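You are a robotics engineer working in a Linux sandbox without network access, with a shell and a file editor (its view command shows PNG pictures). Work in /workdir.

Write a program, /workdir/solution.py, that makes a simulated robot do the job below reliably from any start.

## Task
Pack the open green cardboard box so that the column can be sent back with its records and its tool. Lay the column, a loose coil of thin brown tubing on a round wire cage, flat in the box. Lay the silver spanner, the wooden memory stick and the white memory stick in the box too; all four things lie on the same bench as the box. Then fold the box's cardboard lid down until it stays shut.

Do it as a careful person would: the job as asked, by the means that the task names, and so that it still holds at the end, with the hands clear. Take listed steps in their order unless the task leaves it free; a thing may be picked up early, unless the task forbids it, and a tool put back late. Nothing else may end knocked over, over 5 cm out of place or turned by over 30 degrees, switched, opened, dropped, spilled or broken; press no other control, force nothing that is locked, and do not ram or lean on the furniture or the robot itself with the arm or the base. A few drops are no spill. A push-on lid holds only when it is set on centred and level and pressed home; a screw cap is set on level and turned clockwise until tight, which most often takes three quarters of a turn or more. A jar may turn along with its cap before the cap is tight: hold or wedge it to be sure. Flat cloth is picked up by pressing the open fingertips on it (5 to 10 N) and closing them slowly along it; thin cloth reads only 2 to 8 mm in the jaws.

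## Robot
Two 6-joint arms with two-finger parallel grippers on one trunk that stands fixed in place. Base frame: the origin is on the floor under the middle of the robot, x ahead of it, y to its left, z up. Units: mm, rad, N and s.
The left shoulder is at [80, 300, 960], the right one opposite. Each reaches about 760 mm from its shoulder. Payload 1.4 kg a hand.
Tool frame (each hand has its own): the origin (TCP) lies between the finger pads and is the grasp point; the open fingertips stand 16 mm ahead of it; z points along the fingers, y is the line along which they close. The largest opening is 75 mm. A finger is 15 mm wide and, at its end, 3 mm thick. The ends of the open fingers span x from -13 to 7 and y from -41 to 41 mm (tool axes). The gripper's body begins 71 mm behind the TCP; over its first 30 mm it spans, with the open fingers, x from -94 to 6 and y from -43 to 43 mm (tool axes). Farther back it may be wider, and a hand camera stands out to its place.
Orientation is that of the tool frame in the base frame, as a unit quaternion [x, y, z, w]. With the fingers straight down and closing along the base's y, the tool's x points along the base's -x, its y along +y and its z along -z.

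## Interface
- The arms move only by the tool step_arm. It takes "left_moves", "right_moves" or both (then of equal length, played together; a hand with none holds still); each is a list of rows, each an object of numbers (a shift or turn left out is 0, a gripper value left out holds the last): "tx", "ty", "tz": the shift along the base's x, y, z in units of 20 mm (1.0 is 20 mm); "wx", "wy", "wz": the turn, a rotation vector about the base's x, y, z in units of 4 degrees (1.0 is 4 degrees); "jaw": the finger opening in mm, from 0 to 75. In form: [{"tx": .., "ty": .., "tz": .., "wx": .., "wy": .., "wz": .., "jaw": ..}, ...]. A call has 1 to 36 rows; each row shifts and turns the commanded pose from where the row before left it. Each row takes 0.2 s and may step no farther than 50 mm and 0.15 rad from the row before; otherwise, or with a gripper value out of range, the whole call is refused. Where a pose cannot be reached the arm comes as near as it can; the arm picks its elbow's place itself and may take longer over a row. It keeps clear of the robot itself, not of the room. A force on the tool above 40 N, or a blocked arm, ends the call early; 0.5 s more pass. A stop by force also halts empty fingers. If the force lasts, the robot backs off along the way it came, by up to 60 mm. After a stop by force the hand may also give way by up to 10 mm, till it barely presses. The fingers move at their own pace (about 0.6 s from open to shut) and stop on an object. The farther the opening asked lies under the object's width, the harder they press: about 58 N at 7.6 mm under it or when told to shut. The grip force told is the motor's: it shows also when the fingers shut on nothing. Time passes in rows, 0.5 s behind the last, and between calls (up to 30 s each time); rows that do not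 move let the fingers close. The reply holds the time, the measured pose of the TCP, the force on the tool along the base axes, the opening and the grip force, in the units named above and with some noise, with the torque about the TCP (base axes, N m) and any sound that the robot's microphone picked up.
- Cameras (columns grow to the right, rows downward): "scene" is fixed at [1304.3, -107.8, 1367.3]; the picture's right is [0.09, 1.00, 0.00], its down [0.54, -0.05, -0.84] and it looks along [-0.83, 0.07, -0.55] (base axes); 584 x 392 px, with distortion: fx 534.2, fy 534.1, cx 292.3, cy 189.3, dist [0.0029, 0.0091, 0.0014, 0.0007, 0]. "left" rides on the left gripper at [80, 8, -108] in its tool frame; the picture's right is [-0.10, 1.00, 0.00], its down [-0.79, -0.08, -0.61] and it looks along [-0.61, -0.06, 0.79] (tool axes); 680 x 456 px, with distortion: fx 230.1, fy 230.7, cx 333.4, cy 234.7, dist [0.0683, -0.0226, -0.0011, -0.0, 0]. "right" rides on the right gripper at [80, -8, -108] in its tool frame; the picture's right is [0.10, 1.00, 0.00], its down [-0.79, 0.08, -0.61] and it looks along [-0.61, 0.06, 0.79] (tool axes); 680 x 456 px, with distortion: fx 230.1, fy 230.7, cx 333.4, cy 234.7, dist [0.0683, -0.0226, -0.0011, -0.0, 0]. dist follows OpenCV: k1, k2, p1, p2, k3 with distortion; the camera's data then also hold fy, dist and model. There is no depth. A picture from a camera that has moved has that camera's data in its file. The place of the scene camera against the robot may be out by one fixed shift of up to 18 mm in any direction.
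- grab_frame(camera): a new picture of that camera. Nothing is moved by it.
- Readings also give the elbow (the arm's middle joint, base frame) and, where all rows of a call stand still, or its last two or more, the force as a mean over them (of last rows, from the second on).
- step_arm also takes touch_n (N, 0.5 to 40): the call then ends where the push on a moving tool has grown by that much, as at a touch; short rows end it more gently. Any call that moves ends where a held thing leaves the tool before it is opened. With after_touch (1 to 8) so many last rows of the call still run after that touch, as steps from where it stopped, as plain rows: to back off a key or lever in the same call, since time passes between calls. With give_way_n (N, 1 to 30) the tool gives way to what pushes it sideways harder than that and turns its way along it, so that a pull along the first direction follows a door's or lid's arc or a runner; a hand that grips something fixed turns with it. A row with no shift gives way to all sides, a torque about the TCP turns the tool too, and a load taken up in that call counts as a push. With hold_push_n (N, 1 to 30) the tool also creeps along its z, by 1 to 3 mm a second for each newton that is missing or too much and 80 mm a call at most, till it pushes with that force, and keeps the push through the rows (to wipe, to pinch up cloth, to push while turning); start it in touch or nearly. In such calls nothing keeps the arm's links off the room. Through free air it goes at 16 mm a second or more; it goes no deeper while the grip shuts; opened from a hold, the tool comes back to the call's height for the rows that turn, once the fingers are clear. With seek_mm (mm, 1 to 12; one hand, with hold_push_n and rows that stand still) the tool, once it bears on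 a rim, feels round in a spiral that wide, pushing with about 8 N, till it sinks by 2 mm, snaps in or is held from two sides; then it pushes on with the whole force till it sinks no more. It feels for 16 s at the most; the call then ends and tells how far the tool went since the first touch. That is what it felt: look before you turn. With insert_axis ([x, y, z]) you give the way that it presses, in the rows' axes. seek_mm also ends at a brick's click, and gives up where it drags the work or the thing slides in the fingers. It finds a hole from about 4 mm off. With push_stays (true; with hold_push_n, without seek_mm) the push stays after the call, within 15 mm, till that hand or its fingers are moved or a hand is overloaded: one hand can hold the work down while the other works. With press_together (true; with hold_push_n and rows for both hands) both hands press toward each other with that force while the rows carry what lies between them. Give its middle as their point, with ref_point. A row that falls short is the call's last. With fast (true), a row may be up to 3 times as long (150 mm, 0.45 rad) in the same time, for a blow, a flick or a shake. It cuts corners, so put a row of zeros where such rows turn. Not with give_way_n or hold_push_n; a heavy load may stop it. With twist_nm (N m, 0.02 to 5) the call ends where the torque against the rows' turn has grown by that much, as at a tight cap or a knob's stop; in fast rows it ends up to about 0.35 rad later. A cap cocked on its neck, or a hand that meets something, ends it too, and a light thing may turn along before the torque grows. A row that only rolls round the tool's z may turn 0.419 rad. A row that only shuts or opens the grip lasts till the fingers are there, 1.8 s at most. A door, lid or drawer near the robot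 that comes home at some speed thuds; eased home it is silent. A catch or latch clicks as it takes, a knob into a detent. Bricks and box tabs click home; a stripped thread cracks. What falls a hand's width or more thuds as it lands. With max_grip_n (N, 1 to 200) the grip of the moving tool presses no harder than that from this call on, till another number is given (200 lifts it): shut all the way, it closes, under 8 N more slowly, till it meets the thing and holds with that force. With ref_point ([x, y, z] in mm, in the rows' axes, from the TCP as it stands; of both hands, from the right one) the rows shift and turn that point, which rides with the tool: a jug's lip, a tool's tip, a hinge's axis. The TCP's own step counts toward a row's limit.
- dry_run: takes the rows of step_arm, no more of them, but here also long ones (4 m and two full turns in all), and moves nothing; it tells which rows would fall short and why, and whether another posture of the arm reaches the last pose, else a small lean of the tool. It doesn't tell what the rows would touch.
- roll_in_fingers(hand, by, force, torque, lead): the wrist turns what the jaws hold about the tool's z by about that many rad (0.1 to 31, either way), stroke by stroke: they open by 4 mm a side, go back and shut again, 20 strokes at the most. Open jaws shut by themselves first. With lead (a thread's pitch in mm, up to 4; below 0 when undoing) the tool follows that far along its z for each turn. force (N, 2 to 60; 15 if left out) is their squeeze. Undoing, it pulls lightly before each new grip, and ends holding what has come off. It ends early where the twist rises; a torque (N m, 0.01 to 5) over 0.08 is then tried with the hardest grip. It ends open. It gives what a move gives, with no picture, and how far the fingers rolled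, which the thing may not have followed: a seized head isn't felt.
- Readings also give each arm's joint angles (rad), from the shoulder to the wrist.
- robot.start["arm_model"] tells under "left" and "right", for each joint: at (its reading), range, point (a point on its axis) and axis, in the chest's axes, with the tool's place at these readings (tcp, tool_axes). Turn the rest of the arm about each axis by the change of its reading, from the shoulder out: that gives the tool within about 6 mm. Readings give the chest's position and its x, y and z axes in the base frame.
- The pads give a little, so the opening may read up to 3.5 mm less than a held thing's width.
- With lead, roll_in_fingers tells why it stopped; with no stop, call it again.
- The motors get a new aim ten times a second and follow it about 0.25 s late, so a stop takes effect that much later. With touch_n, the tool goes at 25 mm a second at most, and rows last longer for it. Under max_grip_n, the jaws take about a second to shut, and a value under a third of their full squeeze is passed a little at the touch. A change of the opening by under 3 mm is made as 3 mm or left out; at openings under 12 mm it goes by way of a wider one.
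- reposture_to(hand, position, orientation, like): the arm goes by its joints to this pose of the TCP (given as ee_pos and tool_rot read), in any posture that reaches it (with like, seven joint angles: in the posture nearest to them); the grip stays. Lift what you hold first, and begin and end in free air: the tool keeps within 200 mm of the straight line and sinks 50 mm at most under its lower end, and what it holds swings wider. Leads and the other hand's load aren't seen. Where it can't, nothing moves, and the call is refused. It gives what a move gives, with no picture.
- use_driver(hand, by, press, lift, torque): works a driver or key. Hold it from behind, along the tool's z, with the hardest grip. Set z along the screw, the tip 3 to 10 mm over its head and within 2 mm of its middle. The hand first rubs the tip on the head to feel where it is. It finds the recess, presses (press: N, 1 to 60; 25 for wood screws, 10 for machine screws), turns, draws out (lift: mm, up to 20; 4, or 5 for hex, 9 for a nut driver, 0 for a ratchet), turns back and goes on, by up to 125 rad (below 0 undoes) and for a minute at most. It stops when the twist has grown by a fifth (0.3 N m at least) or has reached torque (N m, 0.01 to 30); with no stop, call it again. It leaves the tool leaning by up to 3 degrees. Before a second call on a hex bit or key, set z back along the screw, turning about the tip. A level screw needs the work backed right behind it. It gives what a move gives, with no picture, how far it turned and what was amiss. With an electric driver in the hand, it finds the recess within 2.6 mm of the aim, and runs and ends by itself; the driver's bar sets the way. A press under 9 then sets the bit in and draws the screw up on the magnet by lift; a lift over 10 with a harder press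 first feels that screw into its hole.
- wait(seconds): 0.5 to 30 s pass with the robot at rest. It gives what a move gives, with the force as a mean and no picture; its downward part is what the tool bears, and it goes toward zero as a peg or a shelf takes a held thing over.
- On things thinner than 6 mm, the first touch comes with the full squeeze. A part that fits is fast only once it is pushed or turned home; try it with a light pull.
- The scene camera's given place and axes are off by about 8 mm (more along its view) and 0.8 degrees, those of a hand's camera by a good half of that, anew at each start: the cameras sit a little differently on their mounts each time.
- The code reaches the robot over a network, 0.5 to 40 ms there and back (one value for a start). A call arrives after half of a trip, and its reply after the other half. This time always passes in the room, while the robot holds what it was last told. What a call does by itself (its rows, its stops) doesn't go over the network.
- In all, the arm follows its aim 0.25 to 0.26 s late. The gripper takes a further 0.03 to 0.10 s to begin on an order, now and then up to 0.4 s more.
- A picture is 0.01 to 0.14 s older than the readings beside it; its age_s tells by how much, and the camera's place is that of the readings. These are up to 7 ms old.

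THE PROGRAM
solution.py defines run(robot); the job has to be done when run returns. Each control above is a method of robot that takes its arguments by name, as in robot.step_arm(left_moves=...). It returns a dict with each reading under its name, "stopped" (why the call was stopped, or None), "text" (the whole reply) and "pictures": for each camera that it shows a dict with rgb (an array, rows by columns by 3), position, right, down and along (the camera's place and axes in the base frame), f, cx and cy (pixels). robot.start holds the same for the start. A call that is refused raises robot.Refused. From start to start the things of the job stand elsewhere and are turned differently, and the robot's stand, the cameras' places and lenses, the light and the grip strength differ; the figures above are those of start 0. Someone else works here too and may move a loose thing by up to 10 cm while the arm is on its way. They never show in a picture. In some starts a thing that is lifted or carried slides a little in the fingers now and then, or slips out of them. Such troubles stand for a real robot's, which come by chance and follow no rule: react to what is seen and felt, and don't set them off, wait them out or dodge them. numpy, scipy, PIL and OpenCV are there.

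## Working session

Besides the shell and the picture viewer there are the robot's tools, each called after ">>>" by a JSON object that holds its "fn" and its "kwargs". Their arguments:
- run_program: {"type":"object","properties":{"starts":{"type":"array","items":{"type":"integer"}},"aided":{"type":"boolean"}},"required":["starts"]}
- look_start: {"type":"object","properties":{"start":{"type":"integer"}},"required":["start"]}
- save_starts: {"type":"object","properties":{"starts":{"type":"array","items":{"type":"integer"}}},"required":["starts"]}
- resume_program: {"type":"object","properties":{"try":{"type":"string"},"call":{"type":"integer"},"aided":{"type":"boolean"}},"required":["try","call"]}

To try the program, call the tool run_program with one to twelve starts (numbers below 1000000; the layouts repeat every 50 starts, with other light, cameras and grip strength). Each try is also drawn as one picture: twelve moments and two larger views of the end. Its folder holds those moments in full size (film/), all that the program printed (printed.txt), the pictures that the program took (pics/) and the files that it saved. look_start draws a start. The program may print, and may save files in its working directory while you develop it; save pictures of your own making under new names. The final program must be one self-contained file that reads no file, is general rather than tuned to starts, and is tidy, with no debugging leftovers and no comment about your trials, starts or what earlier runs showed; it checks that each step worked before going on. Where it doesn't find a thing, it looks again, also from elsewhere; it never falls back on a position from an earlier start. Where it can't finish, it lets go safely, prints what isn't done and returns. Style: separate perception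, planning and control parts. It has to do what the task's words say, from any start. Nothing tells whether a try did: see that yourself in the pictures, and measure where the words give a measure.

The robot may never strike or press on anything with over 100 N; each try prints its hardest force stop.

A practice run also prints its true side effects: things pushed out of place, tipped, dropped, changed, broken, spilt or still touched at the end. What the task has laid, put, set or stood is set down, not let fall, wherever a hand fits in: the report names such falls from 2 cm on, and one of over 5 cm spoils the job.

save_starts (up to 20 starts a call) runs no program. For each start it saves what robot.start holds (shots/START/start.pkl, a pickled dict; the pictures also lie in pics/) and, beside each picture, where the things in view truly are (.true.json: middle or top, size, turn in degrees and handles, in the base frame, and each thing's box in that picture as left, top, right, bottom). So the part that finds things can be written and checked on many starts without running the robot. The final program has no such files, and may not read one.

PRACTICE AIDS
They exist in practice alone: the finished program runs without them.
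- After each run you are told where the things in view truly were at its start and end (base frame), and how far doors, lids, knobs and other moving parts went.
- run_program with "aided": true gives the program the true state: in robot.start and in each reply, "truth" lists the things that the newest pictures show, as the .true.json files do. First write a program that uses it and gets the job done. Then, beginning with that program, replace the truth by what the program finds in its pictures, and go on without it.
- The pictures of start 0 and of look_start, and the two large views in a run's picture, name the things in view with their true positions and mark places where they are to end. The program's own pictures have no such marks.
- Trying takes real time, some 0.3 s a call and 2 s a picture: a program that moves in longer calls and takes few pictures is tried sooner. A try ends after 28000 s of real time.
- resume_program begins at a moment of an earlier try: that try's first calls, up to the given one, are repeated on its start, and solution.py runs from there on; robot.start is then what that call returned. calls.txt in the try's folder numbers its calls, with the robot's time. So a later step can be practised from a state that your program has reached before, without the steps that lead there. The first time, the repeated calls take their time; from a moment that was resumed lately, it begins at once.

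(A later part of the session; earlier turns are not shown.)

>>> {"fn": "run_program", "kwargs": {"starts": [139,150,151,152,153,154,155,156,159,160,161,162], "aided": true}}

```text
start 139: the program ran to its end; ended at 261 s after 194 calls; force stops 0; side effects: none; picture: runs/036_start139/film.png
truly, at the start (base frame, mm): capillary column middle [453.0, 250.0, 767.0], turned 58.0 degrees; column box top [504.0, -53.0, 753.0], turned 13.0 degrees; wooden memory stick middle [405.0, -287.0, 755.0], turned -60.0 degrees; white memory stick middle [559.0, -348.0, 754.0], turned 89.0 degrees; 10 mm spanner middle [493.0, -405.0, 753.0], turned -6.0 degrees; column box lid middle [483.0, 33.0, 955.0], turned to 79.9 degrees (shut 0.0, open 100.0); column box middle [504.0, -53.0, 799.0], turned 13.0 degrees; headspace cap middle [805.0, -310.0, 821.0], turned -90.0 degrees; headspace cap middle [813.0, -362.0, 821.0], turned -90.0 degrees; headspace vial middle [805.0, -414.0, 787.0], turned -90.0 degrees
truly, at the end (base frame, mm): column box lid middle [505.0, -51.0, 849.0], turned to -0.0 degrees (shut 0.0, open 100.0)
truly, parts that move: column box lid turns from 0 (shut) to 100 (open) degrees: 79.9 at the start, -0 to 79.9 on the way, -0 at the end
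The box is packed and shut.

start 150: the program ran to its end; ended at 437 s after 316 calls; force stops 0; side effects: none; picture: runs/036_start150/film.png
truly, at the start (base frame, mm): capillary column middle [661.0, 278.0, 767.0], turned 115.0 degrees; column box top [600.0, -25.0, 753.0], turned -22.0 degrees; wooden memory stick middle [510.0, -304.0, 755.0], turned 107.0 degrees; white memory stick middle [516.0, -450.0, 754.0], turned -115.0 degrees; 10 mm spanner middle [618.0, -279.0, 753.0], turned 57.0 degrees; column box lid middle [633.0, 57.0, 955.0], turned to 79.9 degrees (shut 0.0, open 100.0); column box middle [600.0, -25.0, 799.0], turned -22.0 degrees
truly, at the end (base frame, mm): capillary column middle [651.0, -43.0, 771.0], turned 35.0 degrees; column box top [599.0, -25.0, 753.0], turned -22.0 degrees; wooden memory stick middle [488.0, -19.0, 759.0], turned 66.0 degrees; white memory stick middle [516.0, 17.0, 758.0], turned -127.0 degrees; 10 mm spanner middle [546.0, -22.0, 757.0], turned 65.0 degrees; column box lid middle [599.0, -25.0, 849.0], turned to -0.0 degrees (shut 0.0, open 100.0)
truly, parts that move: column box lid turns from 0 (shut) to 100 (open) degrees: 79.9 at the start, -0 to 79.9 on the way, -0 at the end; menu key slides from 0 (shut) to 3 (open) mm: -0 at the start, -0 to -0 on the way, -0 at the end; sys key slides from 0 (shut) to 3 (open) mm: -0 at the start, -0 to -0 on the way, -0 at the end; second alt key slides from 0 (shut) to 3 (open) mm: -0 at the start, -0 to -0 on the way, -0 at the end
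Setback: the lid has not come along
Setback: the lid has not come along
Setback: the lid has not come along
Setback: the lid has not come along
Setback: the lid has not come along
Setback: the lid has not come along
Not finished, as the lid has not come along: the lid is not shut

start 151: the program ran to its end; ended at 388 s after 280 calls; force stops 0; side effects: none; picture: runs/036_start151/film.png
truly, at the start (base frame, mm): capillary column middle [610.0, 363.0, 767.0], turned -173.0 degrees; column box top [659.0, 25.0, 753.0], turned 85.0 degrees; wooden memory stick middle [445.0, -121.0, 755.0], turned 5.0 degrees; white memory stick middle [474.0, -374.0, 754.0], turned -26.0 degrees; 10 mm spanner middle [656.0, -248.0, 753.0], turned 105.0 degrees; column box lid middle [571.0, 32.0, 955.0], turned to 79.9 degrees (shut 0.0, open 100.0); column box middle [659.0, 25.0, 799.0], turned 85.0 degrees
truly, at the end (base frame, mm): white memory stick middle [663.0, -62.0, 758.0], turned -6.0 degrees; column box lid middle [659.0, 24.0, 849.0], turned to -0.0 degrees (shut 0.0, open 100.0); microfibre cloth middle [563.0, -762.0, 753.0], its own corners [[464.0, -660.0, 753.0], [459.0, -854.0, 753.0], [655.0, -861.0, 753.0], [660.0, -666.0, 754.0]], 100% lying open
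truly, parts that move: column box lid turns from 0 (shut) to 100 (open) degrees: 79.9 at the start, -0 to 98.9 on the way, -0 at the end
The box is packed and shut.

start 152: the program ran to its end; ended at 438 s after 305 calls; force stops 0; side effects: none; picture: runs/036_start152/film.png
truly, at the start (base frame, mm): capillary column middle [446.0, 296.0, 767.0], turned 177.0 degrees; column box top [576.0, 3.0, 753.0], turned 90.0 degrees; wooden memory stick middle [453.0, -376.0, 755.0], turned 148.0 degrees; white memory stick middle [552.0, -211.0, 754.0], turned -160.0 degrees; 10 mm spanner middle [598.0, -327.0, 753.0], turned 41.0 degrees; column box lid middle [487.0, 3.0, 955.0], turned to 79.9 degrees (shut 0.0, open 100.0); column box middle [576.0, 3.0, 799.0], turned 90.0 degrees; headspace cap middle [805.0, -260.0, 821.0], turned -90.0 degrees; headspace cap middle [805.0, -364.0, 821.0], turned -90.0 degrees; headspace cap middle [813.0, -312.0, 821.0], turned -90.0 degrees; headspace vial middle [805.0, -260.0, 787.0], turned -90.0 degrees; headspace vial middle [805.0, -364.0, 787.0], turned -90.0 degrees; headspace vial middle [813.0, -312.0, 787.0], turned -90.0 degrees; vial cap middle [804.0, -200.0, 782.0], turned -90.0 degrees; vial cap middle [804.0, -143.0, 782.0], turned -90.0 degrees
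truly, at the end (base frame, mm): column box lid middle [579.0, 6.0, 849.0], turned to -0.0 degrees (shut 0.0, open 100.0)
truly, parts that move: column box lid turns from 0 (shut) to 100 (open) degrees: 79.9 at the start, -0 to 88.8 on the way, -0 at the end; vortex switch turns from -10 (shut) to 10 (open) degrees: -10 at the start, -10 to -10 on the way, -10 at the end
The box is packed and shut.

start 153: the program ran to its end; ended at 172 s after 76 calls; force stops 0; side effects: column box was pushed out of place; picture: runs/036_start153/film.png
truly, at the start (base frame, mm): capillary column middle [441.0, 377.0, 767.0], turned -100.0 degrees; column box top [508.0, 13.0, 753.0], turned -120.0 degrees; wooden memory stick middle [557.0, -227.0, 755.0], turned -156.0 degrees; white memory stick middle [489.0, -310.0, 754.0], turned 34.0 degrees; 10 mm spanner middle [603.0, -422.0, 753.0], turned 16.0 degrees; column box lid middle [585.0, -31.0, 955.0], turned to 79.9 degrees (shut 0.0, open 100.0); column box middle [508.0, 13.0, 799.0], turned -120.0 degrees; headspace cap middle [805.0, -260.0, 821.0], turned -90.0 degrees; headspace cap middle [805.0, -364.0, 821.0], turned -90.0 degrees; headspace cap middle [813.0, -312.0, 821.0], turned -90.0 degrees; headspace vial middle [805.0, -260.0, 787.0], turned -90.0 degrees; headspace vial middle [805.0, -364.0, 787.0], turned -90.0 degrees; headspace vial middle [813.0, -312.0, 787.0], turned -90.0 degrees; vial cap middle [804.0, -143.0, 782.0], turned -90.0 degrees
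truly, at the end (base frame, mm): capillary column middle [441.0, 377.0, 767.0], turned -100.0 degrees; wooden memory stick middle [557.0, -227.0, 755.0], turned -156.0 degrees; white memory stick middle [489.0, -310.0, 754.0], turned 34.0 degrees; 10 mm spanner middle [603.0, -422.0, 753.0], turned 16.0 degrees; column box lid middle [653.0, -62.0, 849.0], turned to -0.0 degrees (shut 0.0, open 100.0)
truly, parts that move: column box lid turns from 0 (shut) to 100 (open) degrees: 79.9 at the start, -0 to 79.9 on the way, -0 at the end
Setback: the box has been moved
Setback: the right arm is held up
Not finished, as the lid has fallen shut: the column is not in the box; the spanner is not in the box; the wooden memory stick is not in the box; the white memory stick is not in the box; the lid is not shut

start 154: the program ran to its end; ended at 360 s after 260 calls; force stops 0; side effects: none; picture: runs/036_start154/film.png
truly, at the start (base frame, mm): capillary column middle [601.0, 354.0, 767.0], turned 148.0 degrees; column box top [536.0, 37.0, 753.0], turned 34.0 degrees; wooden memory stick middle [511.0, -207.0, 755.0], turned 170.0 degrees; white memory stick middle [503.0, -376.0, 754.0], turned -88.0 degrees; 10 mm spanner middle [596.0, -297.0, 753.0], turned -113.0 degrees; column box lid middle [487.0, 111.0, 955.0], turned to 79.9 degrees (shut 0.0, open 100.0); column box middle [536.0, 37.0, 799.0], turned 34.0 degrees; headspace cap middle [805.0, -260.0, 821.0], turned -90.0 degrees; headspace cap middle [805.0, -364.0, 821.0], turned -90.0 degrees; headspace cap middle [813.0, -312.0, 821.0], turned -90.0 degrees; headspace vial middle [805.0, -260.0, 787.0], turned -90.0 degrees; headspace vial middle [805.0, -364.0,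 787.0], turned -90.0 degrees; headspace vial middle [813.0, -312.0, 787.0], turned -90.0 degrees; vial cap middle [804.0, -200.0, 782.0], turned -90.0 degrees; vial cap middle [804.0, -143.0, 782.0], turned -90.0 degrees
truly, at the end (base frame, mm): capillary column middle [574.0, 64.0, 771.0], turned 101.0 degrees; white memory stick middle [448.0, -27.0, 758.0], turned -62.0 degrees; column box lid middle [539.0, 36.0, 849.0], turned to -0.0 degrees (shut 0.0, open 100.0)
truly, parts that move: column box lid turns from 0 (shut) to 100 (open) degrees: 79.9 at the start, -0 to 79.9 on the way, -0 at the end; sys key slides from 0 (shut) to 3 (open) mm: -0 at the start, -0 to -0 on the way, -0 at the end; second alt key slides from 0 (shut) to 3 (open) mm: -0 at the start, -0 to -0 on the way, -0 at the end; menu key slides from 0 (shut) to 3 (open) mm: -0 at the start, -0 to -0 on the way, -0 at the end; second ctrl key slides from 0 (shut) to 3 (open) mm: -0 at the start, -0 to -0 on the way, -0 at the end; space key slides from 0 (shut) to 3 (open) mm: -0 at the start, -0 to -0 on the way, -0 at the end; left key slides from 0 (shut) to 3 (open) mm: -0 at the start, -0 to -0 on the way, -0 at the end; down key slides from 0 (shut) to 3 (open) mm: -0 at the start, -0 to -0 on the way, -0 at the end
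The box is packed and shut.

start 155: the program ran to its end; ended at 410 s after 282 calls; force stops 0; side effects: none; picture: runs/036_start155/film.png
truly, at the start (base frame, mm): capillary column middle [635.0, 443.0, 767.0], turned 63.0 degrees; column box top [572.0, 24.0, 753.0], turned 155.0 degrees; wooden memory stick middle [451.0, -184.0, 755.0], turned -49.0 degrees; white memory stick middle [488.0, -349.0, 754.0], turned 45.0 degrees; 10 mm spanner middle [625.0, -307.0, 753.0], turned -45.0 degrees; column box lid middle [534.0, -56.0, 955.0], turned to 79.9 degrees (shut 0.0, open 100.0); column box middle [572.0, 24.0, 799.0], turned 155.0 degrees
truly, at the end (base frame, mm): column box lid middle [569.0, 25.0, 849.0], turned to -0.0 degrees (shut 0.0, open 100.0); microfibre cloth middle [563.0, -762.0, 753.0], its own corners [[464.0, -660.0, 753.0], [459.0, -854.0, 753.0], [655.0, -861.0, 753.0], [660.0, -666.0, 754.0]], 100% lying open
truly, parts that move: column box lid turns from 0 (shut) to 100 (open) degrees: 79.9 at the start, -0 to 97 on the way, -0 at the end; vortex switch turns from -10 (shut) to 10 (open) degrees: -10 at the start, -10 to -10 on the way, -10 at the end
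The box is packed and shut.

start 156: the program ran to its end; ended at 383 s after 274 calls; force stops 0; side effects: none; picture: runs/036_start156/film.png
truly, at the start (base frame, mm): capillary column middle [592.0, 341.0, 767.0], turned -60.0 degrees; column box top [507.0, 1.0, 753.0], turned 74.0 degrees; wooden memory stick middle [562.0, -213.0, 755.0], turned 68.0 degrees; white memory stick middle [435.0, -388.0, 754.0], turned 45.0 degrees; 10 mm spanner middle [593.0, -333.0, 753.0], turned 160.0 degrees; column box lid middle [422.0, 26.0, 955.0], turned to 79.9 degrees (shut 0.0, open 100.0); column box middle [507.0, 1.0, 799.0], turned 74.0 degrees; headspace cap middle [805.0, -260.0, 821.0], turned -90.0 degrees; headspace cap middle [805.0, -364.0, 821.0], turned -90.0 degrees; headspace cap middle [813.0, -312.0, 821.0], turned -90.0 degrees; headspace vial middle [805.0, -260.0, 787.0], turned -90.0 degrees; headspace vial middle [805.0, -364.0, 787.0], turned -90.0 degrees; headspace vial middle [813.0, -312.0, 787.0], turned -90.0 degrees; vial cap middle [804.0, -200.0, 782.0], turned -90.0 degrees
truly, at the end (base frame, mm): capillary column middle [512.0, 47.0, 771.0], turned 29.0 degrees; white memory stick middle [512.0, -101.0, 758.0], turned 163.0 degrees; column box lid middle [507.0, 1.0, 849.0], turned to -0.0 degrees (shut 0.0, open 100.0)
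truly, parts that move: column box lid turns from 0 (shut) to 100 (open) degrees: 79.9 at the start, -0 to 79.9 on the way, -0 at the end
The box is packed and shut.

start 159: the program ran to its end; ended at 292 s after 223 calls; force stops 0; side effects: none; picture: runs/036_start159/film.png
truly, at the start (base frame, mm): capillary column middle [444.0, 303.0, 767.0], turned 14.0 degrees; column box top [555.0, -19.0, 753.0], turned -16.0 degrees; wooden memory stick middle [518.0, -220.0, 755.0], turned -167.0 degrees; white memory stick middle [389.0, -392.0, 754.0], turned -130.0 degrees; 10 mm spanner middle [538.0, -360.0, 753.0], turned 61.0 degrees; column box lid middle [580.0, 66.0, 955.0], turned to 79.9 degrees (shut 0.0, open 100.0); column box middle [555.0, -19.0, 799.0], turned -16.0 degrees; headspace cap middle [805.0, -260.0, 821.0], turned -90.0 degrees; headspace vial middle [805.0, -260.0, 787.0], turned -90.0 degrees; vial cap middle [804.0, -200.0, 782.0], turned -90.0 degrees; vial cap middle [804.0, -143.0, 782.0], turned -90.0 degrees
truly, at the end (base frame, mm): capillary column middle [608.0, -28.0, 771.0], turned 1.0 degrees; white memory stick middle [441.0, -24.0, 758.0], turned -111.0 degrees; column box lid middle [554.0, -19.0, 849.0], turned to -0.0 degrees (shut 0.0, open 100.0)
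truly, parts that move: column box lid turns from 0 (shut) to 100 (open) degrees: 79.9 at the start, -0 to 96.1 on the way, -0 at the end
The box is packed and shut.

start 160: the program ran to its end; ended at 403 s after 292 calls; force stops 0; side effects: none; picture: runs/036_start160/film.png
truly, at the start (base frame, mm): capillary column middle [596.0, 324.0, 767.0], turned 129.0 degrees; column box top [522.0, -20.0, 753.0], turned 87.0 degrees; wooden memory stick middle [493.0, -283.0, 755.0], turned -64.0 degrees; white memory stick middle [502.0, -233.0, 754.0], turned -81.0 degrees; 10 mm spanner middle [547.0, -362.0, 753.0], turned 159.0 degrees; column box lid middle [433.0, -15.0, 955.0], turned to 79.9 degrees (shut 0.0, open 100.0); column box middle [522.0, -20.0, 799.0], turned 87.0 degrees; headspace cap middle [805.0, -310.0, 821.0], turned -90.0 degrees; headspace vial middle [805.0, -310.0, 787.0], turned -90.0 degrees; vial cap middle [804.0, -250.0, 782.0], turned -90.0 degrees; headspace vial middle [813.0, -362.0, 787.0], turned -90.0 degrees; vial cap middle [804.0, -193.0, 782.0], turned -90.0 degrees; vial cap middle [804.0, -150.0, 782.0], turned -90.0 degrees
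truly, at the end (base frame, mm): column box lid middle [522.0, -20.0, 849.0], turned to -0.0 degrees (shut 0.0, open 100.0)
truly, parts that move: column box lid turns from 0 (shut) to 100 (open) degrees: 79.9 at the start, -0 to 93.2 on the way, -0 at the end; vortex switch turns from -10 (shut) to 10 (open) degrees: -10 at the start, -10 to -10 on the way, -10 at the end
The box is packed and shut.

start 161: the program ran to its end; ended at 282 s after 204 calls; force stops 0; side effects: none; picture: runs/036_start161/film.png
truly, at the start (base frame, mm): capillary column middle [501.0, 324.0, 767.0], turned 101.0 degrees; column box top [578.0, -4.0, 753.0], turned -99.0 degrees; wooden memory stick middle [434.0, -313.0, 755.0], turned 116.0 degrees; white memory stick middle [407.0, -230.0, 754.0], turned 9.0 degrees; 10 mm spanner middle [513.0, -381.0, 753.0], turned -98.0 degrees; column box lid middle [666.0, -18.0, 955.0], turned to 79.9 degrees (shut 0.0, open 100.0); column box middle [578.0, -4.0, 799.0], turned -99.0 degrees; headspace cap middle [805.0, -310.0, 821.0], turned -90.0 degrees; headspace vial middle [805.0, -310.0, 787.0], turned -90.0 degrees; headspace cap middle [813.0, -362.0, 821.0], turned -90.0 degrees; headspace cap middle [805.0, -414.0, 821.0], turned -90.0 degrees; headspace vial middle [813.0, -362.0, 787.0], turned -90.0 degrees; headspace vial middle [805.0, -414.0, 787.0], turned -90.0 degrees
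truly, at the end (base frame, mm): capillary column middle [578.0, 49.0, 771.0], turned -24.0 degrees; wooden memory stick middle [593.0, -104.0, 759.0], turned -151.0 degrees; white memory stick middle [550.0, -106.0, 758.0], turned -16.0 degrees; column box lid middle [578.0, -1.0, 849.0], turned to -0.0 degrees (shut 0.0, open 100.0)
truly, parts that move: column box lid turns from 0 (shut) to 100 (open) degrees: 79.9 at the start, -0 to 79.9 on the way, -0 at the end; vortex switch turns from -10 (shut) to 10 (open) degrees: -10 at the start, -10 to -10 on the way, -10 at the end; vortex cup slides from 0 (shut) to 3 (open) mm: -0 at the start, -0 to -0 on the way, -0 at the end
The box is packed and shut.

start 162: the program ran to its end; ended at 345 s after 253 calls; force stops 0; side effects: none; picture: runs/036_start162/film.png
truly, at the start (base frame, mm): capillary column middle [422.0, 391.0, 767.0], turned -129.0 degrees; column box top [557.0, 28.0, 753.0], turned 3.0 degrees; wooden memory stick middle [368.0, -300.0, 755.0], turned 99.0 degrees; white memory stick middle [329.0, -245.0, 754.0], turned 179.0 degrees; 10 mm spanner middle [549.0, -309.0, 753.0], turned 152.0 degrees; column box lid middle [552.0, 117.0, 955.0], turned to 79.9 degrees (shut 0.0, open 100.0); column box middle [557.0, 28.0, 799.0], turned 3.0 degrees; headspace cap middle [755.0, -260.0, 821.0], turned -90.0 degrees; headspace cap middle [755.0, -364.0, 821.0], turned -90.0 degrees; headspace cap middle [763.0, -312.0, 821.0], turned -90.0 degrees; headspace vial middle [755.0, -260.0, 787.0], turned -90.0 degrees; headspace vial middle [755.0, -364.0, 787.0], turned -90.0 degrees; headspace vial middle [763.0, -312.0, 787.0], turned -90.0 degrees; vial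 cap middle [754.0, -200.0, 782.0], turned -90.0 degrees; vial cap middle [754.0, -143.0, 782.0], turned -90.0 degrees; vial cap middle [754.0, -100.0, 782.0], turned -90.0 degrees
truly, at the end (base frame, mm): white memory stick middle [445.0, -1.0, 758.0], turned -88.0 degrees; column box lid middle [557.0, 33.0, 849.0], turned to -0.0 degrees (shut 0.0, open 100.0); microfibre cloth middle [463.0, -812.0, 753.0], its own corners [[364.0, -710.0, 753.0], [359.0, -904.0, 753.0], [555.0, -911.0, 753.0], [560.0, -716.0, 754.0]], 100% lying open
truly, parts that move: column box lid turns from 0 (shut) to 100 (open) degrees: 79.9 at the start, -0 to 97.4 on the way, -0 at the end; space key slides from 0 (shut) to 3 (open) mm: -0 at the start, -0 to -0 on the way, -0 at the end; alt key slides from 0 (shut) to 3 (open) mm: -0 at the start, -0 to -0 on the way, -0 at the end; fn key slides from 0 (shut) to 3 (open) mm: -0 at the start, -0 to -0 on the way, -0 at the end; second alt key slides from 0 (shut) to 3 (open) mm: -0 at the start, -0 to -0 on the way, -0 at the end; letter c key slides from 0 (shut) to 3 (open) mm: -0 at the start, -0 to -0 on the way, -0 at the end; letter x key slides from 0 (shut) to 3 (open) mm: -0 at the start, -0 to -0 on the way, -0 at the end; letter v key slides from 0 (shut) to 3 (open) mm: -0 at the start, -0 to -0 on the way, -0 at the end
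Setback: the white memory stick is not where it was seen
The box is packed and shut.
```

```bash
cd /workdir && cut -c1-230 runs/036_start153/trace.txt; cat runs/036_start153/calls.txt | awk '{printf "%s:%s ", $1,$2} END {print ""}'
```

```text
[    0 c0 p0] survey
[    0 c2 p2]    fit left ok  n34 1.00 s7 err [ 26.9 -18.9 178.8   0.1] off [-0.2 -0.2 -0.3 -6.6 -1.   3.4] doubt 19.6
[    0 c3 p3]    fit right BAD n35 0.42 s5 err [ 26.9 -18.9 178.8   0.1] off [0. 0. 0. 0. 0. 0.] doubt 22.6
[    3 c4 p3]    travel right p [ 337.7 -450.1  970.9] miss [-2.3 -0.1  0.9] F [4.0, -1.7, 0.9] jaw 75.1 clear 102 3s
[    8 c5 p3]    travel left p [ 543.9  223.7 1019.6] miss [-1.1  0.  -5.5] F [0.6, -0.1, 0.6] jaw 75.1 clear 50 5s
[    8 c7 p5]    fit left ok  n102 0.65 s21 err [  5.9  -6.2 179.3 -12.6] off [-1.1 -0.1 -0.2 -0.3 -4.2  2.6] doubt 3.4
[   11 c8 p5]    travel left p [ 476.7   63.5 1094.1] miss [-2.2 -1.8  0.3] F [-7.5, 6.2, -8.3] jaw 75.1 clear 50 3s
[   11 c10 p7]    fit left BAD n1 0.01 s5 err [  5.7  -6.7 179.2 -12.6] off [-1.1 -0.1 -0.2 -0.2 -4.2  2.7] doubt 5.0
[   17 c11 p7]    travel left p [ 368.4 -176.4 1028.9] miss [ 3.6 -0.9  1.9] F [2.2, -4.9, 3.8] jaw 75.1 clear 47 6s
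[   17 c13 p9]    fit left ok  n73 0.60 s5 err [  5.1  -9.1 179.3  -9.5] off [-1.3 -0.1 -0.5  0.6 -3.7  2.7] doubt 3.2
[   19 c14 p9]    travel left p [ 336.4 -134.5 1038.6] miss [ 2.7 -0.4  3.5] F [1.1, -3.9, -0.5] jaw 75.1 clear 51 2s
[   19 c16 p11]    fit left BAD n65 0.46 s4 err [  4.8  -9.2 179.2  -9.5] off [-1.3 -0.1 -0.5  0.7 -3.7  2.8] doubt 3.4
[   29 c18 p11]    travel left p [592.4 231.8 916.8] miss [-2.8 -3.  -6.3] F [1.6, 2.1, -0.6] jaw 75.1 clear 48 10s
[   29 c20 p13]    fit left BAD n51 0.53 s1 err [  4.8  -8.9 179.2  -9.5] off [-1.4 -0.1 -0.5  0.7 -3.7  2.8] doubt 3.8
[   35 c21 p13]    travel left p [341.8 449.2 974.7] miss [ 1.8 -0.7  4.6] F [6.3, 2.4, 1.8] jaw 75.1 clear 100 7s
[   39 c22 p13]    travel right p [ 397.  -198.1  959.5] miss [ 1.3 -0.  -1.6] F [-2.8, 0.4, 1.5] jaw 75.1 clear 75 3s
[   39 c24 p15]    fit right ok  n76 0.67 s2 err [  3.8  -5.5 179.1  -9.5] off [-0.1 -0.  -0.1 -1.9 -0.2  1.8] doubt 3.2
[   43 c25 p15]    travel right p [ 424.6 -175.6  960.8] miss [ 0.6  0.1 -2.7] F [-1.3, 1.5, 1.2] jaw 75.1 clear 61 4s
[   43 c27 p17]    fit right ok  n83 0.63 s8 err [  2.7  -6.5 178.8  -9.6] off [ 0.2 -0.2 -0.3 -1.3 -0.2  1.9] doubt 2.4
[   49 c28 p17]    travel right p [ 338.3 -448.1  971.9] miss [-1.7  1.9  1.8] F [-0.5, 0.2, -1.9] jaw 75.1 clear 103 7s
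[   49 c29 p18]    spot column ['s', 'l', 'r', 'l', 'l', 'l', 'l', 'l', 'r', 'r'] 0.62 [444.  368.5] err [-126.   727.4] yaw 1
[   49 c29 p18]    spot wooden memory stick ['s', 'l', 'r', 'l', 'l', 'l', 'l', 'l', 'r', 'r'] 0.65 [ 553.9 -232.2] err [  87.2 -479.6] yaw -0
[   49 c29 p18]    spot spanner ['s', 'l', 'r', 'l', 'l', 'l', 'l', 'l', 'r', 'r'] 0.00 None 
[   49 c29 p18]    spot white memory stick ['s', 'l', 'r', 'l', 'l', 'l', 'l', 'l', 'r', 'r'] 0.61 [ 492.5 -317.1] err [ -43.9 -646. ] yaw 1
[   49 c31 p20]    fit left ok  n78 0.78 s23 err [  0.6  -5.8 179.2  -5.3] off [-2.2 -1.1 -0.4  1.4 -4.1  2. ] doubt 3.4
[   49 c32 p21]    fit right ok  n52 0.98 s6 err [  1.8  -5.5 179.5  -5.4] off [ 0.1  0.1 -0.2 -0.5 -0.8  0.7] doubt 3.6
[   49 c32 p21]    spot column ['s', 'l', 'r'] 0.52 [443.5 370.6] err [-129.8  727.7] yaw 1
[   49 c32 p21]    spot wooden memory stick ['s', 'l', 'r'] 0.56 [ 560.6 -235.8] err [  97.6 -483.8] yaw -19
[   49 c32 p21]    spot white memory stick ['s', 'l', 'r'] 0.58 [ 490.7 -316.9] err [ -41.1 -647.2] yaw 8
[   49 c32 p21]    spot spanner ['s', 'l', 'r'] 0.67 [ 617.6 -446.2] err [ 198.7 -889.6] yaw -1
[   65 c33 p21]    travel right p [ 528.8 -409.3  857.6] miss [ 0.3 -0.  -1.6] F [-5.6, 2.1, -0.4] jaw 75.1 clear 74 16s
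[   65 c35 p23]    fit right ok  n55 0.98 s5 err [  1.8  -5.4 179.5  -5.4] off [ 0.1  0.4 -0.2 -0.8 -0.6  0.8] doubt 2.8
[   65 c35 p23]    spot spanner ['r'] 0.86 [ 603.1 -428.4] err [ 184.4 -871.8] yaw 1
[   65 c37 p25]    fit left ok  n78 0.84 s1 err [  1.7  -5.6 179.5  -4.5] off [-2.1 -1.1 -0.3  1.4 -4.1  1.9] doubt 3.2
[   65 c38 p26]    fit right ok  n56 0.98 s1 err [  1.8  -5.5 179.6  -4.5] off [ 0.1  0.5 -0.2 -0.9 -0.5  0.8] doubt 2.9
[   65 c38 p26]    spot column ['s', 'l', 'r'] 0.57 [442.  372.2] err [-132.1  729.2] yaw -2
[   65 c38 p26]    spot wooden memory stick ['s', 'l', 'r'] 0.50 [ 552.1 -221.2] err [  89.5 -469.1] yaw -178
[   65 c38 p26]    spot spanner ['s', 'l', 'r'] 0.80 [ 602.3 -429.3] err [ 184.2 -872.5] yaw 0
[   65 c38 p26]    spot white memory stick ['s', 'l', 'r'] 0.00 None 
[   71 c39 p26]    travel right p [ 525.2 -215.   877.8] miss [1.1 1.8 3. ] F [8.8, -2.0, -2.0] jaw 75.1 clear 47 6s
[   71 c41 p28]    fit right ok  n75 0.90 s6 err [  2.3  -5.  179.7  -4.5] off [-0.2  0.4 -0.  -0.8 -0.5  0.8] doubt 2.1
[   71 c41 p28]    spot wooden memory stick ['r'] 0.97 [ 556.7 -231.7] err [  94.2 -479.9] yaw 0
[   71 c41 p28] pack column
[   71 c43 p30]    fit left ok  n73 0.84 s0 err [  2.4  -5.4 179.7  -4. ] off [-2.  -1.1 -0.3  1.3 -4.1  1.8] doubt 3.1
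[   71 c44 p31]    fit right ok  n77 0.91 s1 err [  2.6  -5.1 179.8  -4. ] off [-0.3  0.4  0.  -0.8 -0.5  0.8] doubt 2.0
[   71 c44 p31]    spot column ['s', 'l', 'r'] 0.59 [442.3 372.1] err [-133.7  728.6] yaw -2
[   71 c44 p31]    spot wooden memory stick ['s', 'l', 'r'] 0.90 [ 557.6 -233. ] err [  95.1 -481.1] yaw 0
[   71 c44 p31]    spot spanner ['s', 'l', 'r'] 0.75 [ 620. -444.] err [ 202.7 -887.2] yaw 1
[   71 c44 p31]    spot white memory stick ['s', 'l', 'r'] 0.51 [ 490.3 -315.3] err [ -40.6 -646. ] yaw 1
[   71 c44 p31]    plan_stage left (0.5, 1) 18
[   71 c44 p31] swing_lid 1.710422666954443
[   71 c44 p31]    plan_swing 4 [-0.86, 0.21, 21.4, -1.08, -0.65, -0.23, 46.85, 0.21, 22.74, -1.17, -0.22, -0.01, 22.15]
[   71 c44 p31]    plan_swing 2 [0.49, 0.31, 16.85, -2.43, 0.0, -0.0, 14.93, 0.3, 21.65, -2.25, -0.0, -0.0, 14.93]
[   71 c44 p31]    PATH ends 35 10 min 10 mid 41 len 375 cpu 0.2
[  104 c45 p31]    travel right p [ 444.7 -138.8 1080.1] miss [-1.5 -2.   1.6] F [-1.4, -0.8, -2.9] jaw 14.6 clear 60 33s
[  104 c47 p33]    fit right ok  n47 1.00 s17 err [   6.3   -7.3 -178.4  -30.9] off [-0.5  0.8  0.3 -1.7 -0.3  0.4] doubt 3.3
[  104 c47 p33] SETBACK the box has been moved
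[  104 c47 p33] recover
[  108 c48 p33]    travel right p [ 339.5 -449.5  965.2] miss [-0.4  0.5 -4.8] F [1.4, 0.7, 1.7] jaw 74.8 clear 110 4s
[  108 c48 p33] pack column
[  108 c50 p35]    fit left ok  n84 0.79 s5 err [   5.3   -6.8 -179.4   -0.7] off [-1.9 -1.1 -0.3  1.3 -4.   1.7] doubt 3.7
[  108 c51 p36]    fit right ok  n54 0.98 s7 err [   5.    -6.6 -179.5   -0.7] off [-0.6  1.   0.3 -1.9 -0.7  0.4] doubt 3.9
[  108 c51 p36]    spot column ['s', 'l', 'r'] 0.59 [441.7 371.8] err [-141.4  726.8] yaw -2
[  108 c51 p36]    spot wooden memory stick ['s', 'l', 'r'] 0.55 [ 567.  -234.9] err [ 105.  -482.8] yaw -6
[  108 c51 p36]    spot spanner ['s', 'l', 'r'] 0.47 [ 620.  -445.6] err [ 205.8 -888.2] yaw 2
[  108 c51 p36]    spot white memory stick ['s', 'l', 'r'] 0.57 [ 493.3 -320.3] err [ -35.9 -651.9] yaw 5
[  108 c51 p36]    plan_stage left (0.5, 1) 18
[  108 c51 p36] swing_lid 1.710422666954443
[  108 c51 p36]    plan_swing 5 [0.34, -1.0, 22.03, -0.3, 0.68, 0.63, 64.35, -0.99, 16.61, -0.74, 0.36, 0.06, 28.7]
[  108 c51 p36]    plan_swing 2 [0.71, 0.56, 23.97, -2.94, -0.01, -0.01, 15.15, 0.56, 26.91, -2.94, 0.0, 0.0, 14.9]
[  142 c52 p36]    travel right p [ 396.3 -156.9  972.1] miss [ 1.3 -0.9  2.8] F [2.9, -1.7, 1.2] jaw 15.0 clear 45 33s
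[  142 c54 p38]    fit right ok  n28 0.78 s5 err [   4.8   -5.8 -179.5   -0.9] off [-0.7  0.8  0.5 -1.5 -0.6  0.2] doubt 2.6
[  144 c56 p38]    travel right p [ 376.  -120.5  991. ] miss [-1.1  0.1 -0.3] F [2.1, -0.2, 2.0] jaw 15.0 clear 14 2s
[  152 c63 p38]    settle right p [339.7 -40.3 986.3] miss [-0.2 -0.4  0.3] F [3.1, 0.7, 1.6] jaw 15.0
[  155 c68 p39]    plan_legs 0 [('right', array([ -67.6, -106. ,  838. ]))]
[  155 c68 p39] slide_leg right [493.    7.4   5.5  98. ]
[  155 c68 p39]    PATH ends 9 5 min 4 mid 35 len 1195 cpu 0.8
[  164 c71 p39] SETBACK the right arm is held up
[  164 c71 p39] recover
[  169 c72 p39] HEARD thud
[  169 c72 p39]    travel right p [ 340.2 -447.2  970. ] miss [ 0.2  2.8 -0. ] F [1.0, -0.3, -0.7] jaw 75.1 clear 111 5s
[  169 c72 p39] pack column
[  169 c74 p41]    fit left ok  n56 0.92 s8 err [152.8 -82.   19.1   0.3] off [-1.7 -1.1 -0.2  1.2 -3.9  1.5] doubt 4.0
[  169 c75 p42]    fit right ok  n85 0.89 s7 err [152.2 -82.8  18.9   0.3] off [-0.6  0.7  0.5 -1.6 -0.9  0. ] doubt 3.4
[  169 c75 p42]    spot column ['s', 'l', 'r'] 0.60 [441.2 372.8] err [-38.3 119.8] yaw -2
[  169 c75 p42]    spot wooden memory stick ['s', 'l', 'r'] 0.62 [ 559.1 -244.3] err [-225.4   36.8] yaw -29
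[  169 c75 p42]    spot spanner ['s', 'l', 'r'] 0.45 [ 621.2 -443.6] err [-270.     7.1] yaw 2
[  169 c75 p42]    spot white memory stick ['s', 'l', 'r'] 0.62 [ 493.6 -319.5] err [-253.5   62. ] yaw 6
[  169 c76 p43] recover
[  169 c76 p43] real 767s cpu 219s
1:0.0 2:0.4 3:0.5 4:2.9 5:7.7 6:7.8 7:7.8 8:10.8 9:10.8 10:10.9 11:16.9 12:16.9 13:17.0 14:19.2 15:19.2 16:19.2 17:25.3 18:28.7 19:28.7 20:28.7 21:35.4 22:38.8 23:38.8 24:38.9 25:42.8 26:42.8 27:42.8 28:49.4 29:49.4 30:58.1 31:58.1 32:58.2 33:64.9 34:65.0 35:65.0 36:65.8 37:65.9 38:66.0 39:70.6 40:70.6 41:70.7 42:71.2 43:71.2 44:71.4 45:104.0 46:104.0 47:104.1 48:108.1 49:108.1 50:108.3 51:108.4 52:141.5 53:141.5 54:141.6 55:143.2 56:144.0 57:144.9 58:146.3 59:147.2 60:148.0 61:149.1 62:150.4 63:151.5 64:152.4 65:153.7 66:154.6 67:155.3 68:155.4 69:157.7 70:163.0 71:163.9 72:168.8 73:168.8 74:169.5 75:169.6 76:171.5 
```

View /workdir/runs/036_start153/film.png

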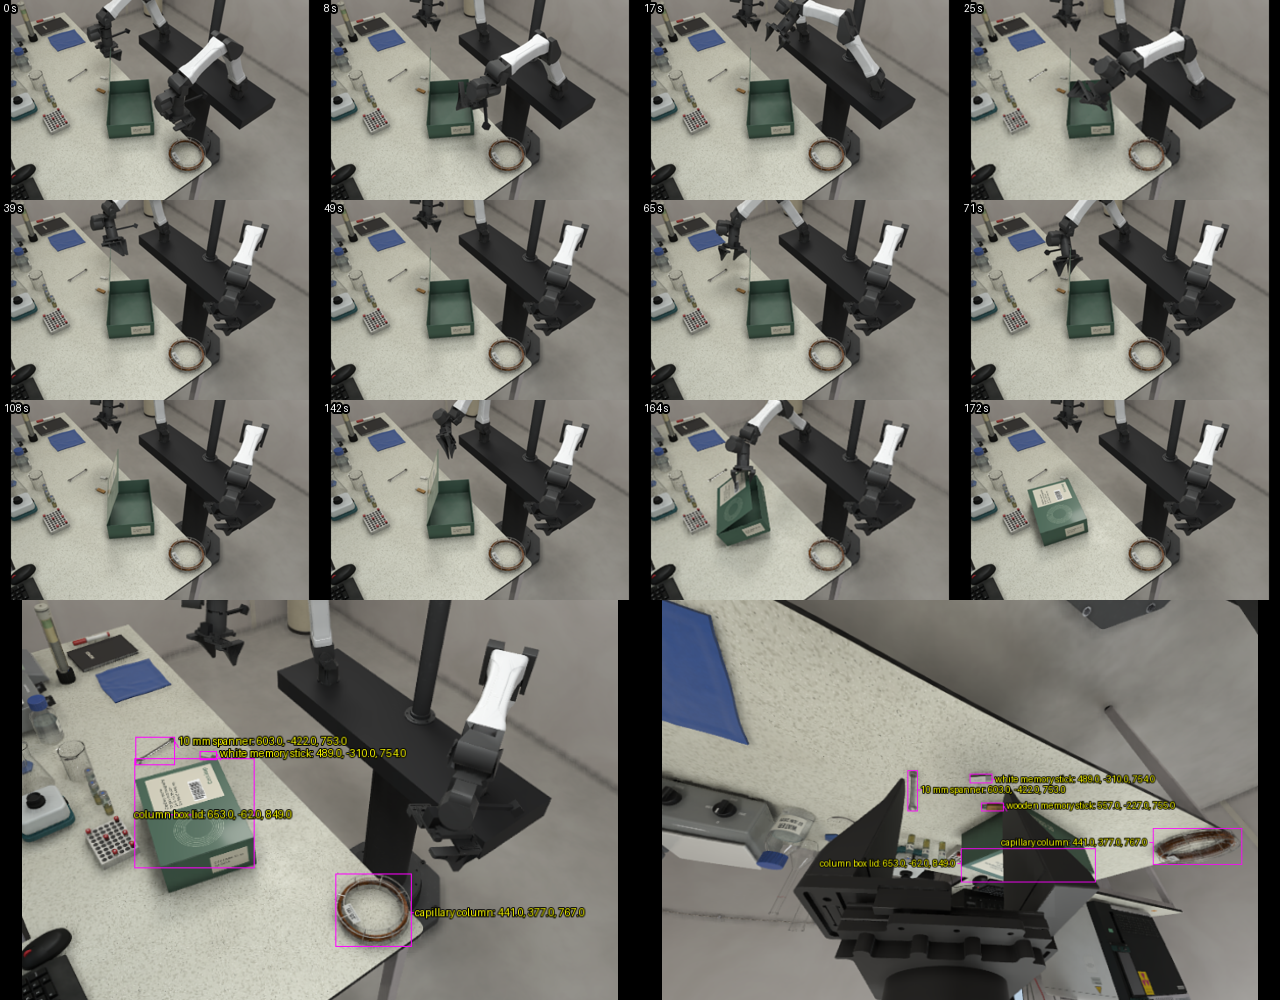

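```bash
cd /workdir && cat src/d1_track.py src/d4_eyes.py
```

```text
# ======================================================================================
# Perception: where cameras, hands and box truly are
# ======================================================================================

class Calibration:
    """An iterated Kalman filter over the cameras' mounts, the arms' errors and the box's pose."""

    MOUNT = {"scene": slice(0, 6), "left": slice(6, 12), "right": slice(12, 18)}
    ARM = {"left": slice(18, 27), "right": slice(27, 36)}   # the joints' zero errors, then the TCP's error at the start
    BOX, SLACK = slice(36, 40), slice(40, 46)               # the slack is one picture's own error of pose
    AT_REST, ANYWHERE = np.array([0.3, 0.3, 0.1 * DEG, 0.3 * DEG]), np.array([40, 40, 10 * DEG, 15 * DEG])
    POSTURE = np.r_[np.radians([0.05, 0.08, 0.08, 0.15, 0.1, 0.1]), 0.3, 0.3, 0.3]      # drift from picture to picture

    def __init__(self, start):
        chest = np.array(start["chest position"])
        self.nominal = {hand: Kinematics(start["arm_model"][hand], chest) for hand in HANDS}
        self.first_poses = {hand: read_pose(start, hand) for hand in HANDS}
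        self.first_angles = {hand: self.nominal[hand].inverse(*self.first_poses[hand])[0] for hand in HANDS}
        self.mounts = {hand: chained(inverted(pose), told_pose(start["pictures"][hand]))
                       for hand, pose in self.first_poses.items()}
        mount, arm = [3, 3, 5.5] + [0.4 * DEG] * 3, [*np.array([0.6, 0.6, 0.7, 3.5, 2, 2.5]) * DEG, 5, 7, 3]
        self.mean = np.zeros(46)
        self.cov = np.diag(np.r_[[12] * 3, [0.9 * DEG] * 3, mount, mount, arm, arm, np.ones(10)] ** 2)

    @property
    def box(self):
        return Box(*self.mean[self.BOX])

    def offsets(self, hand):
        """True angles less read ones."""
        return self.mean[self.ARM[hand]][:6]

    def base_shift(self, hand, state):
        errors = state[self.ARM[hand]]
        unshifted = self.nominal[hand].forward(self.first_angles[hand] + errors[:6])[0]
        return self.first_poses[hand][0] + errors[6:] - unshifted

    def kinematics(self, hand):
        """The arm as it truly stands; it goes with true angles."""
        true = copy(self.nominal[hand])
        true.base = true.base + self.base_shift(hand, self.mean)
        true.low, true.high = true.low + self.offsets(hand), true.high + self.offsets(hand)
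        return true

    def tool_pose(self, hand, read_angles, state):
        p, rot = self.nominal[hand].forward(read_angles + state[self.ARM[hand]][:6])
        return p + self.base_shift(hand, state), rot

    def mount(self, hand, state):
        return shifted(self.mounts[hand], state[self.MOUNT[hand]])

    def camera_pose(self, view, state=None):
        state, camera = self.mean if state is None else state, view.camera
        if camera == "scene":
            return shifted(view.told, state[self.MOUNT[camera]] + 0.3 * state[self.SLACK])
        tool = self.tool_pose(camera, view.angles[camera], state)
        return shifted(chained(tool, self.mount(camera, state)), state[self.SLACK])

    def doubt(self, hand, read_angles):
        """The standard error of the TCP's place relative to the box."""
        def place(state):
            return Box(*state[self.BOX]).local(self.tool_pose(hand, read_angles, state)[0])

        slopes = np.array([place(self.mean + step) - place(self.mean) for step in np.eye(len(self.mean)) * 1e-4]) / 1e-4
        return float(np.sqrt(np.trace(slopes.T @ self.cov @ slopes)))

    def fit(self, camera, mean, cov, measure, reaches):
        """Fits to what measure(state, reach) finds. Gives the result, its share of the outline and its surprise."""
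        mean, cov = mean.copy(), cov.copy()
        mean[self.SLACK], cov[self.SLACK], cov[:, self.SLACK] = 0, 0, 0
        cov[self.SLACK, self.SLACK] = np.diag(np.repeat([0.7, 0.15 * DEG], 3) ** 2)
        prior, steps, state = np.linalg.inv(cov), np.diag(1e-2 * np.sqrt(np.diag(cov))), mean
        used = np.r_[self.MOUNT[camera], self.ARM.get(camera, slice(0, 0)), self.BOX, self.SLACK]
        for reach in reaches:
            misses, expected = measure(state, reach)
            for _ in range(2):
                now = misses(state)
                slopes = np.zeros((len(now), len(state)))
                for k in used:
                    slopes[:, k] = (misses(state + steps[k]) - now) / steps[k, k]
                weights = 1 / (1 + (now / max(0.7, reach / 5)) ** 2) / max(1.3, reach / 6) ** 2
                info = prior + slopes.T * weights @ slopes
                state = state - np.linalg.solve(info, slopes.T @ (weights * now) + prior @ (state - mean))
        close, surprise = int(np.sum(np.abs(misses(state)) < 1)), float((state - mean) @ prior @ (state - mean))
        return Fit(state, np.linalg.inv(info), close, close / max(expected, 1), surprise)

    def fit_box(self, view, guess=None):
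        """Fits to the box's outline: with the box at rest, or with the box anywhere near a guess."""
        mean, cov = self.mean.copy(), self.cov.copy()
        cov[self.BOX, self.BOX] += np.diag((self.AT_REST if guess is None else self.ANYWHERE) ** 2)
        if guess is not None:
            mean[self.BOX] = astuple(guess)
        if view.camera in HANDS:
            cov[self.ARM[view.camera], self.ARM[view.camera]] += np.diag(self.POSTURE ** 2)

        def measure(state, reach):
            view.pose = self.camera_pose(view, state)
            edges = find_edges(view, Box(*state[self.BOX]), reach)
            return lambda s: edges.misses(view, self.camera_pose(view, s), Box(*s[self.BOX])), edges.expected

        reaches = (20, 10, 5, 3) if view.camera == "scene" else (45, 30, 15, 8, 4, 3)
        return self.fit(view.camera, mean, cov, measure, reaches)

    def fit_fingers(self, view):
        def measure(state, reach):
            points, pixels, normals, expected = find_fingers(view, self.mount(view.camera, state), reach)
            return lambda s: np.sum((view.project(points, self.mount(view.camera, s)) - pixels) * normals, -1), expected

        return self.fit(view.camera, self.mean, self.cov, measure, (25, 15, 8, 4, 2))

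    def adopt(self, fit):
        self.mean, self.cov = fit.state.copy(), fit.cov
        self.mean[self.SLACK] = 0


@dataclass
class Fit:
    state: np.ndarray
    cov: np.ndarray
    count: int                          # points of the outline that were found where the fit puts them
    share: float
    surprise: float                     # squared Mahalanobis distance from what was expected

    @property
    def box(self):
        return Box(*self.state[Calibration.BOX])

    @property
    def good(self):
        return self.count >= 25 and self.share > 0.55 and self.surprise < 40


# ======================================================================================
# Perception: pictures as calibrated views
# ======================================================================================

class Eyes:
    """Turns pictures into calibrated views, and keeps track of the box."""

    def __init__(self, start):
        self.calibration = Calibration(start)
        self.whites = {}
        self.mount_known, self.box_known = set(), False

    @property
    def box(self):
        return self.calibration.box

    def view(self, camera, picture, reading, loads):
        """A view in which the arms and their loads (balls in the tool frame) are masked."""
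        white = bench_colour(picture)
        if white is not None:
            self.whites[camera] = white
        elif camera not in self.whites:
            self.whites[camera] = np.percentile(picture["rgb"], 95, axis=(0, 1)).astype(np.float32)
        poses = {hand: read_pose(reading, hand) for hand in HANDS}
        if camera in HANDS:
            poses[camera] = chained(told_pose(picture), inverted(self.calibration.mounts[camera]))
        angles = {hand: self.calibration.nominal[hand].inverse(*poses[hand])[0] for hand in HANDS}
        jaws = {hand: reading[hand + "_gripper_width"] for hand in HANDS}
        view = View(camera, picture, self.whites[camera], angles, jaws)
        if camera in HANDS and camera not in self.mount_known:
            fit = self.calibration.fit_fingers(view)
            if fit.good and fit.share > 0.65:
                self.calibration.adopt(fit)
                self.mount_known.add(camera)
        view.pose = self.calibration.camera_pose(view)
        for hand in HANDS:
            kin, q = self.calibration.kinematics(hand), angles[hand] + self.calibration.offsets(hand)
            p, rot = kin.forward(q)
            if hand in loads:
                view.hide_balls(loads[hand][:, :3] @ rot.T + p, loads[hand][:, 3] + 6)
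            if hand == camera:
                solids = [solid @ rot.T + p for solid in hand_solids(jaws[hand])]
                view.hide_solids(solids, 4 if hand in self.mount_known else 12)
            else:
                centres, radii = arm_balls(kin, q, hand_balls(jaws[hand]))
                view.hide_balls(centres, radii + 8)
        return view

    def settle(self, view, fit):
        """Takes a fit over if it is good."""
        if fit.good:
            self.calibration.adopt(fit)
        view.pose = self.calibration.camera_pose(view)
        return fit.good

    def follow_box(self, view):
        """Whether the view shows the box where it is thought to be."""
        return self.settle(view, self.calibration.fit_box(view))

    def track_box(self, view, guesses):
        """Whether the view shows the box: near one of the guesses if there are any, or at rest, or anywhere."""
        box, fits = self.box, []
        may_be_shut = self.box_known and any(each.shut for each in (box, *guesses))

        def fits_near(starts):
            for start in starts:
                fit = self.calibration.fit_box(view, start)
                label = label_on_top(view, fit.box)
                if fit.good and ((may_be_shut or not fit.box.shut) if label is None else label == fit.box.shut):
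                    yield fit

        if self.box_known:
            fits += fits_near(guesses or [None])
            if not any(fit.share > 0.8 for fit in fits):
                fits += fits_near(replace(box, lid=lid) for lid in (box.lid, LID_AJAR, 0))
        if not any(fit.share > 0.65 for fit in fits):
            fits += fits_near(guess_box(view, {0, LID_AJAR, max(box.lid, LID_AJAR)} if self.box_known else [LID_AJAR]))
        if fits:
            best = max(fits, key=lambda fit: fit.count * fit.share * (1.15 if fit is fits[0] else 1))
            self.box_known = self.settle(view, best)
        return bool(fits)
```

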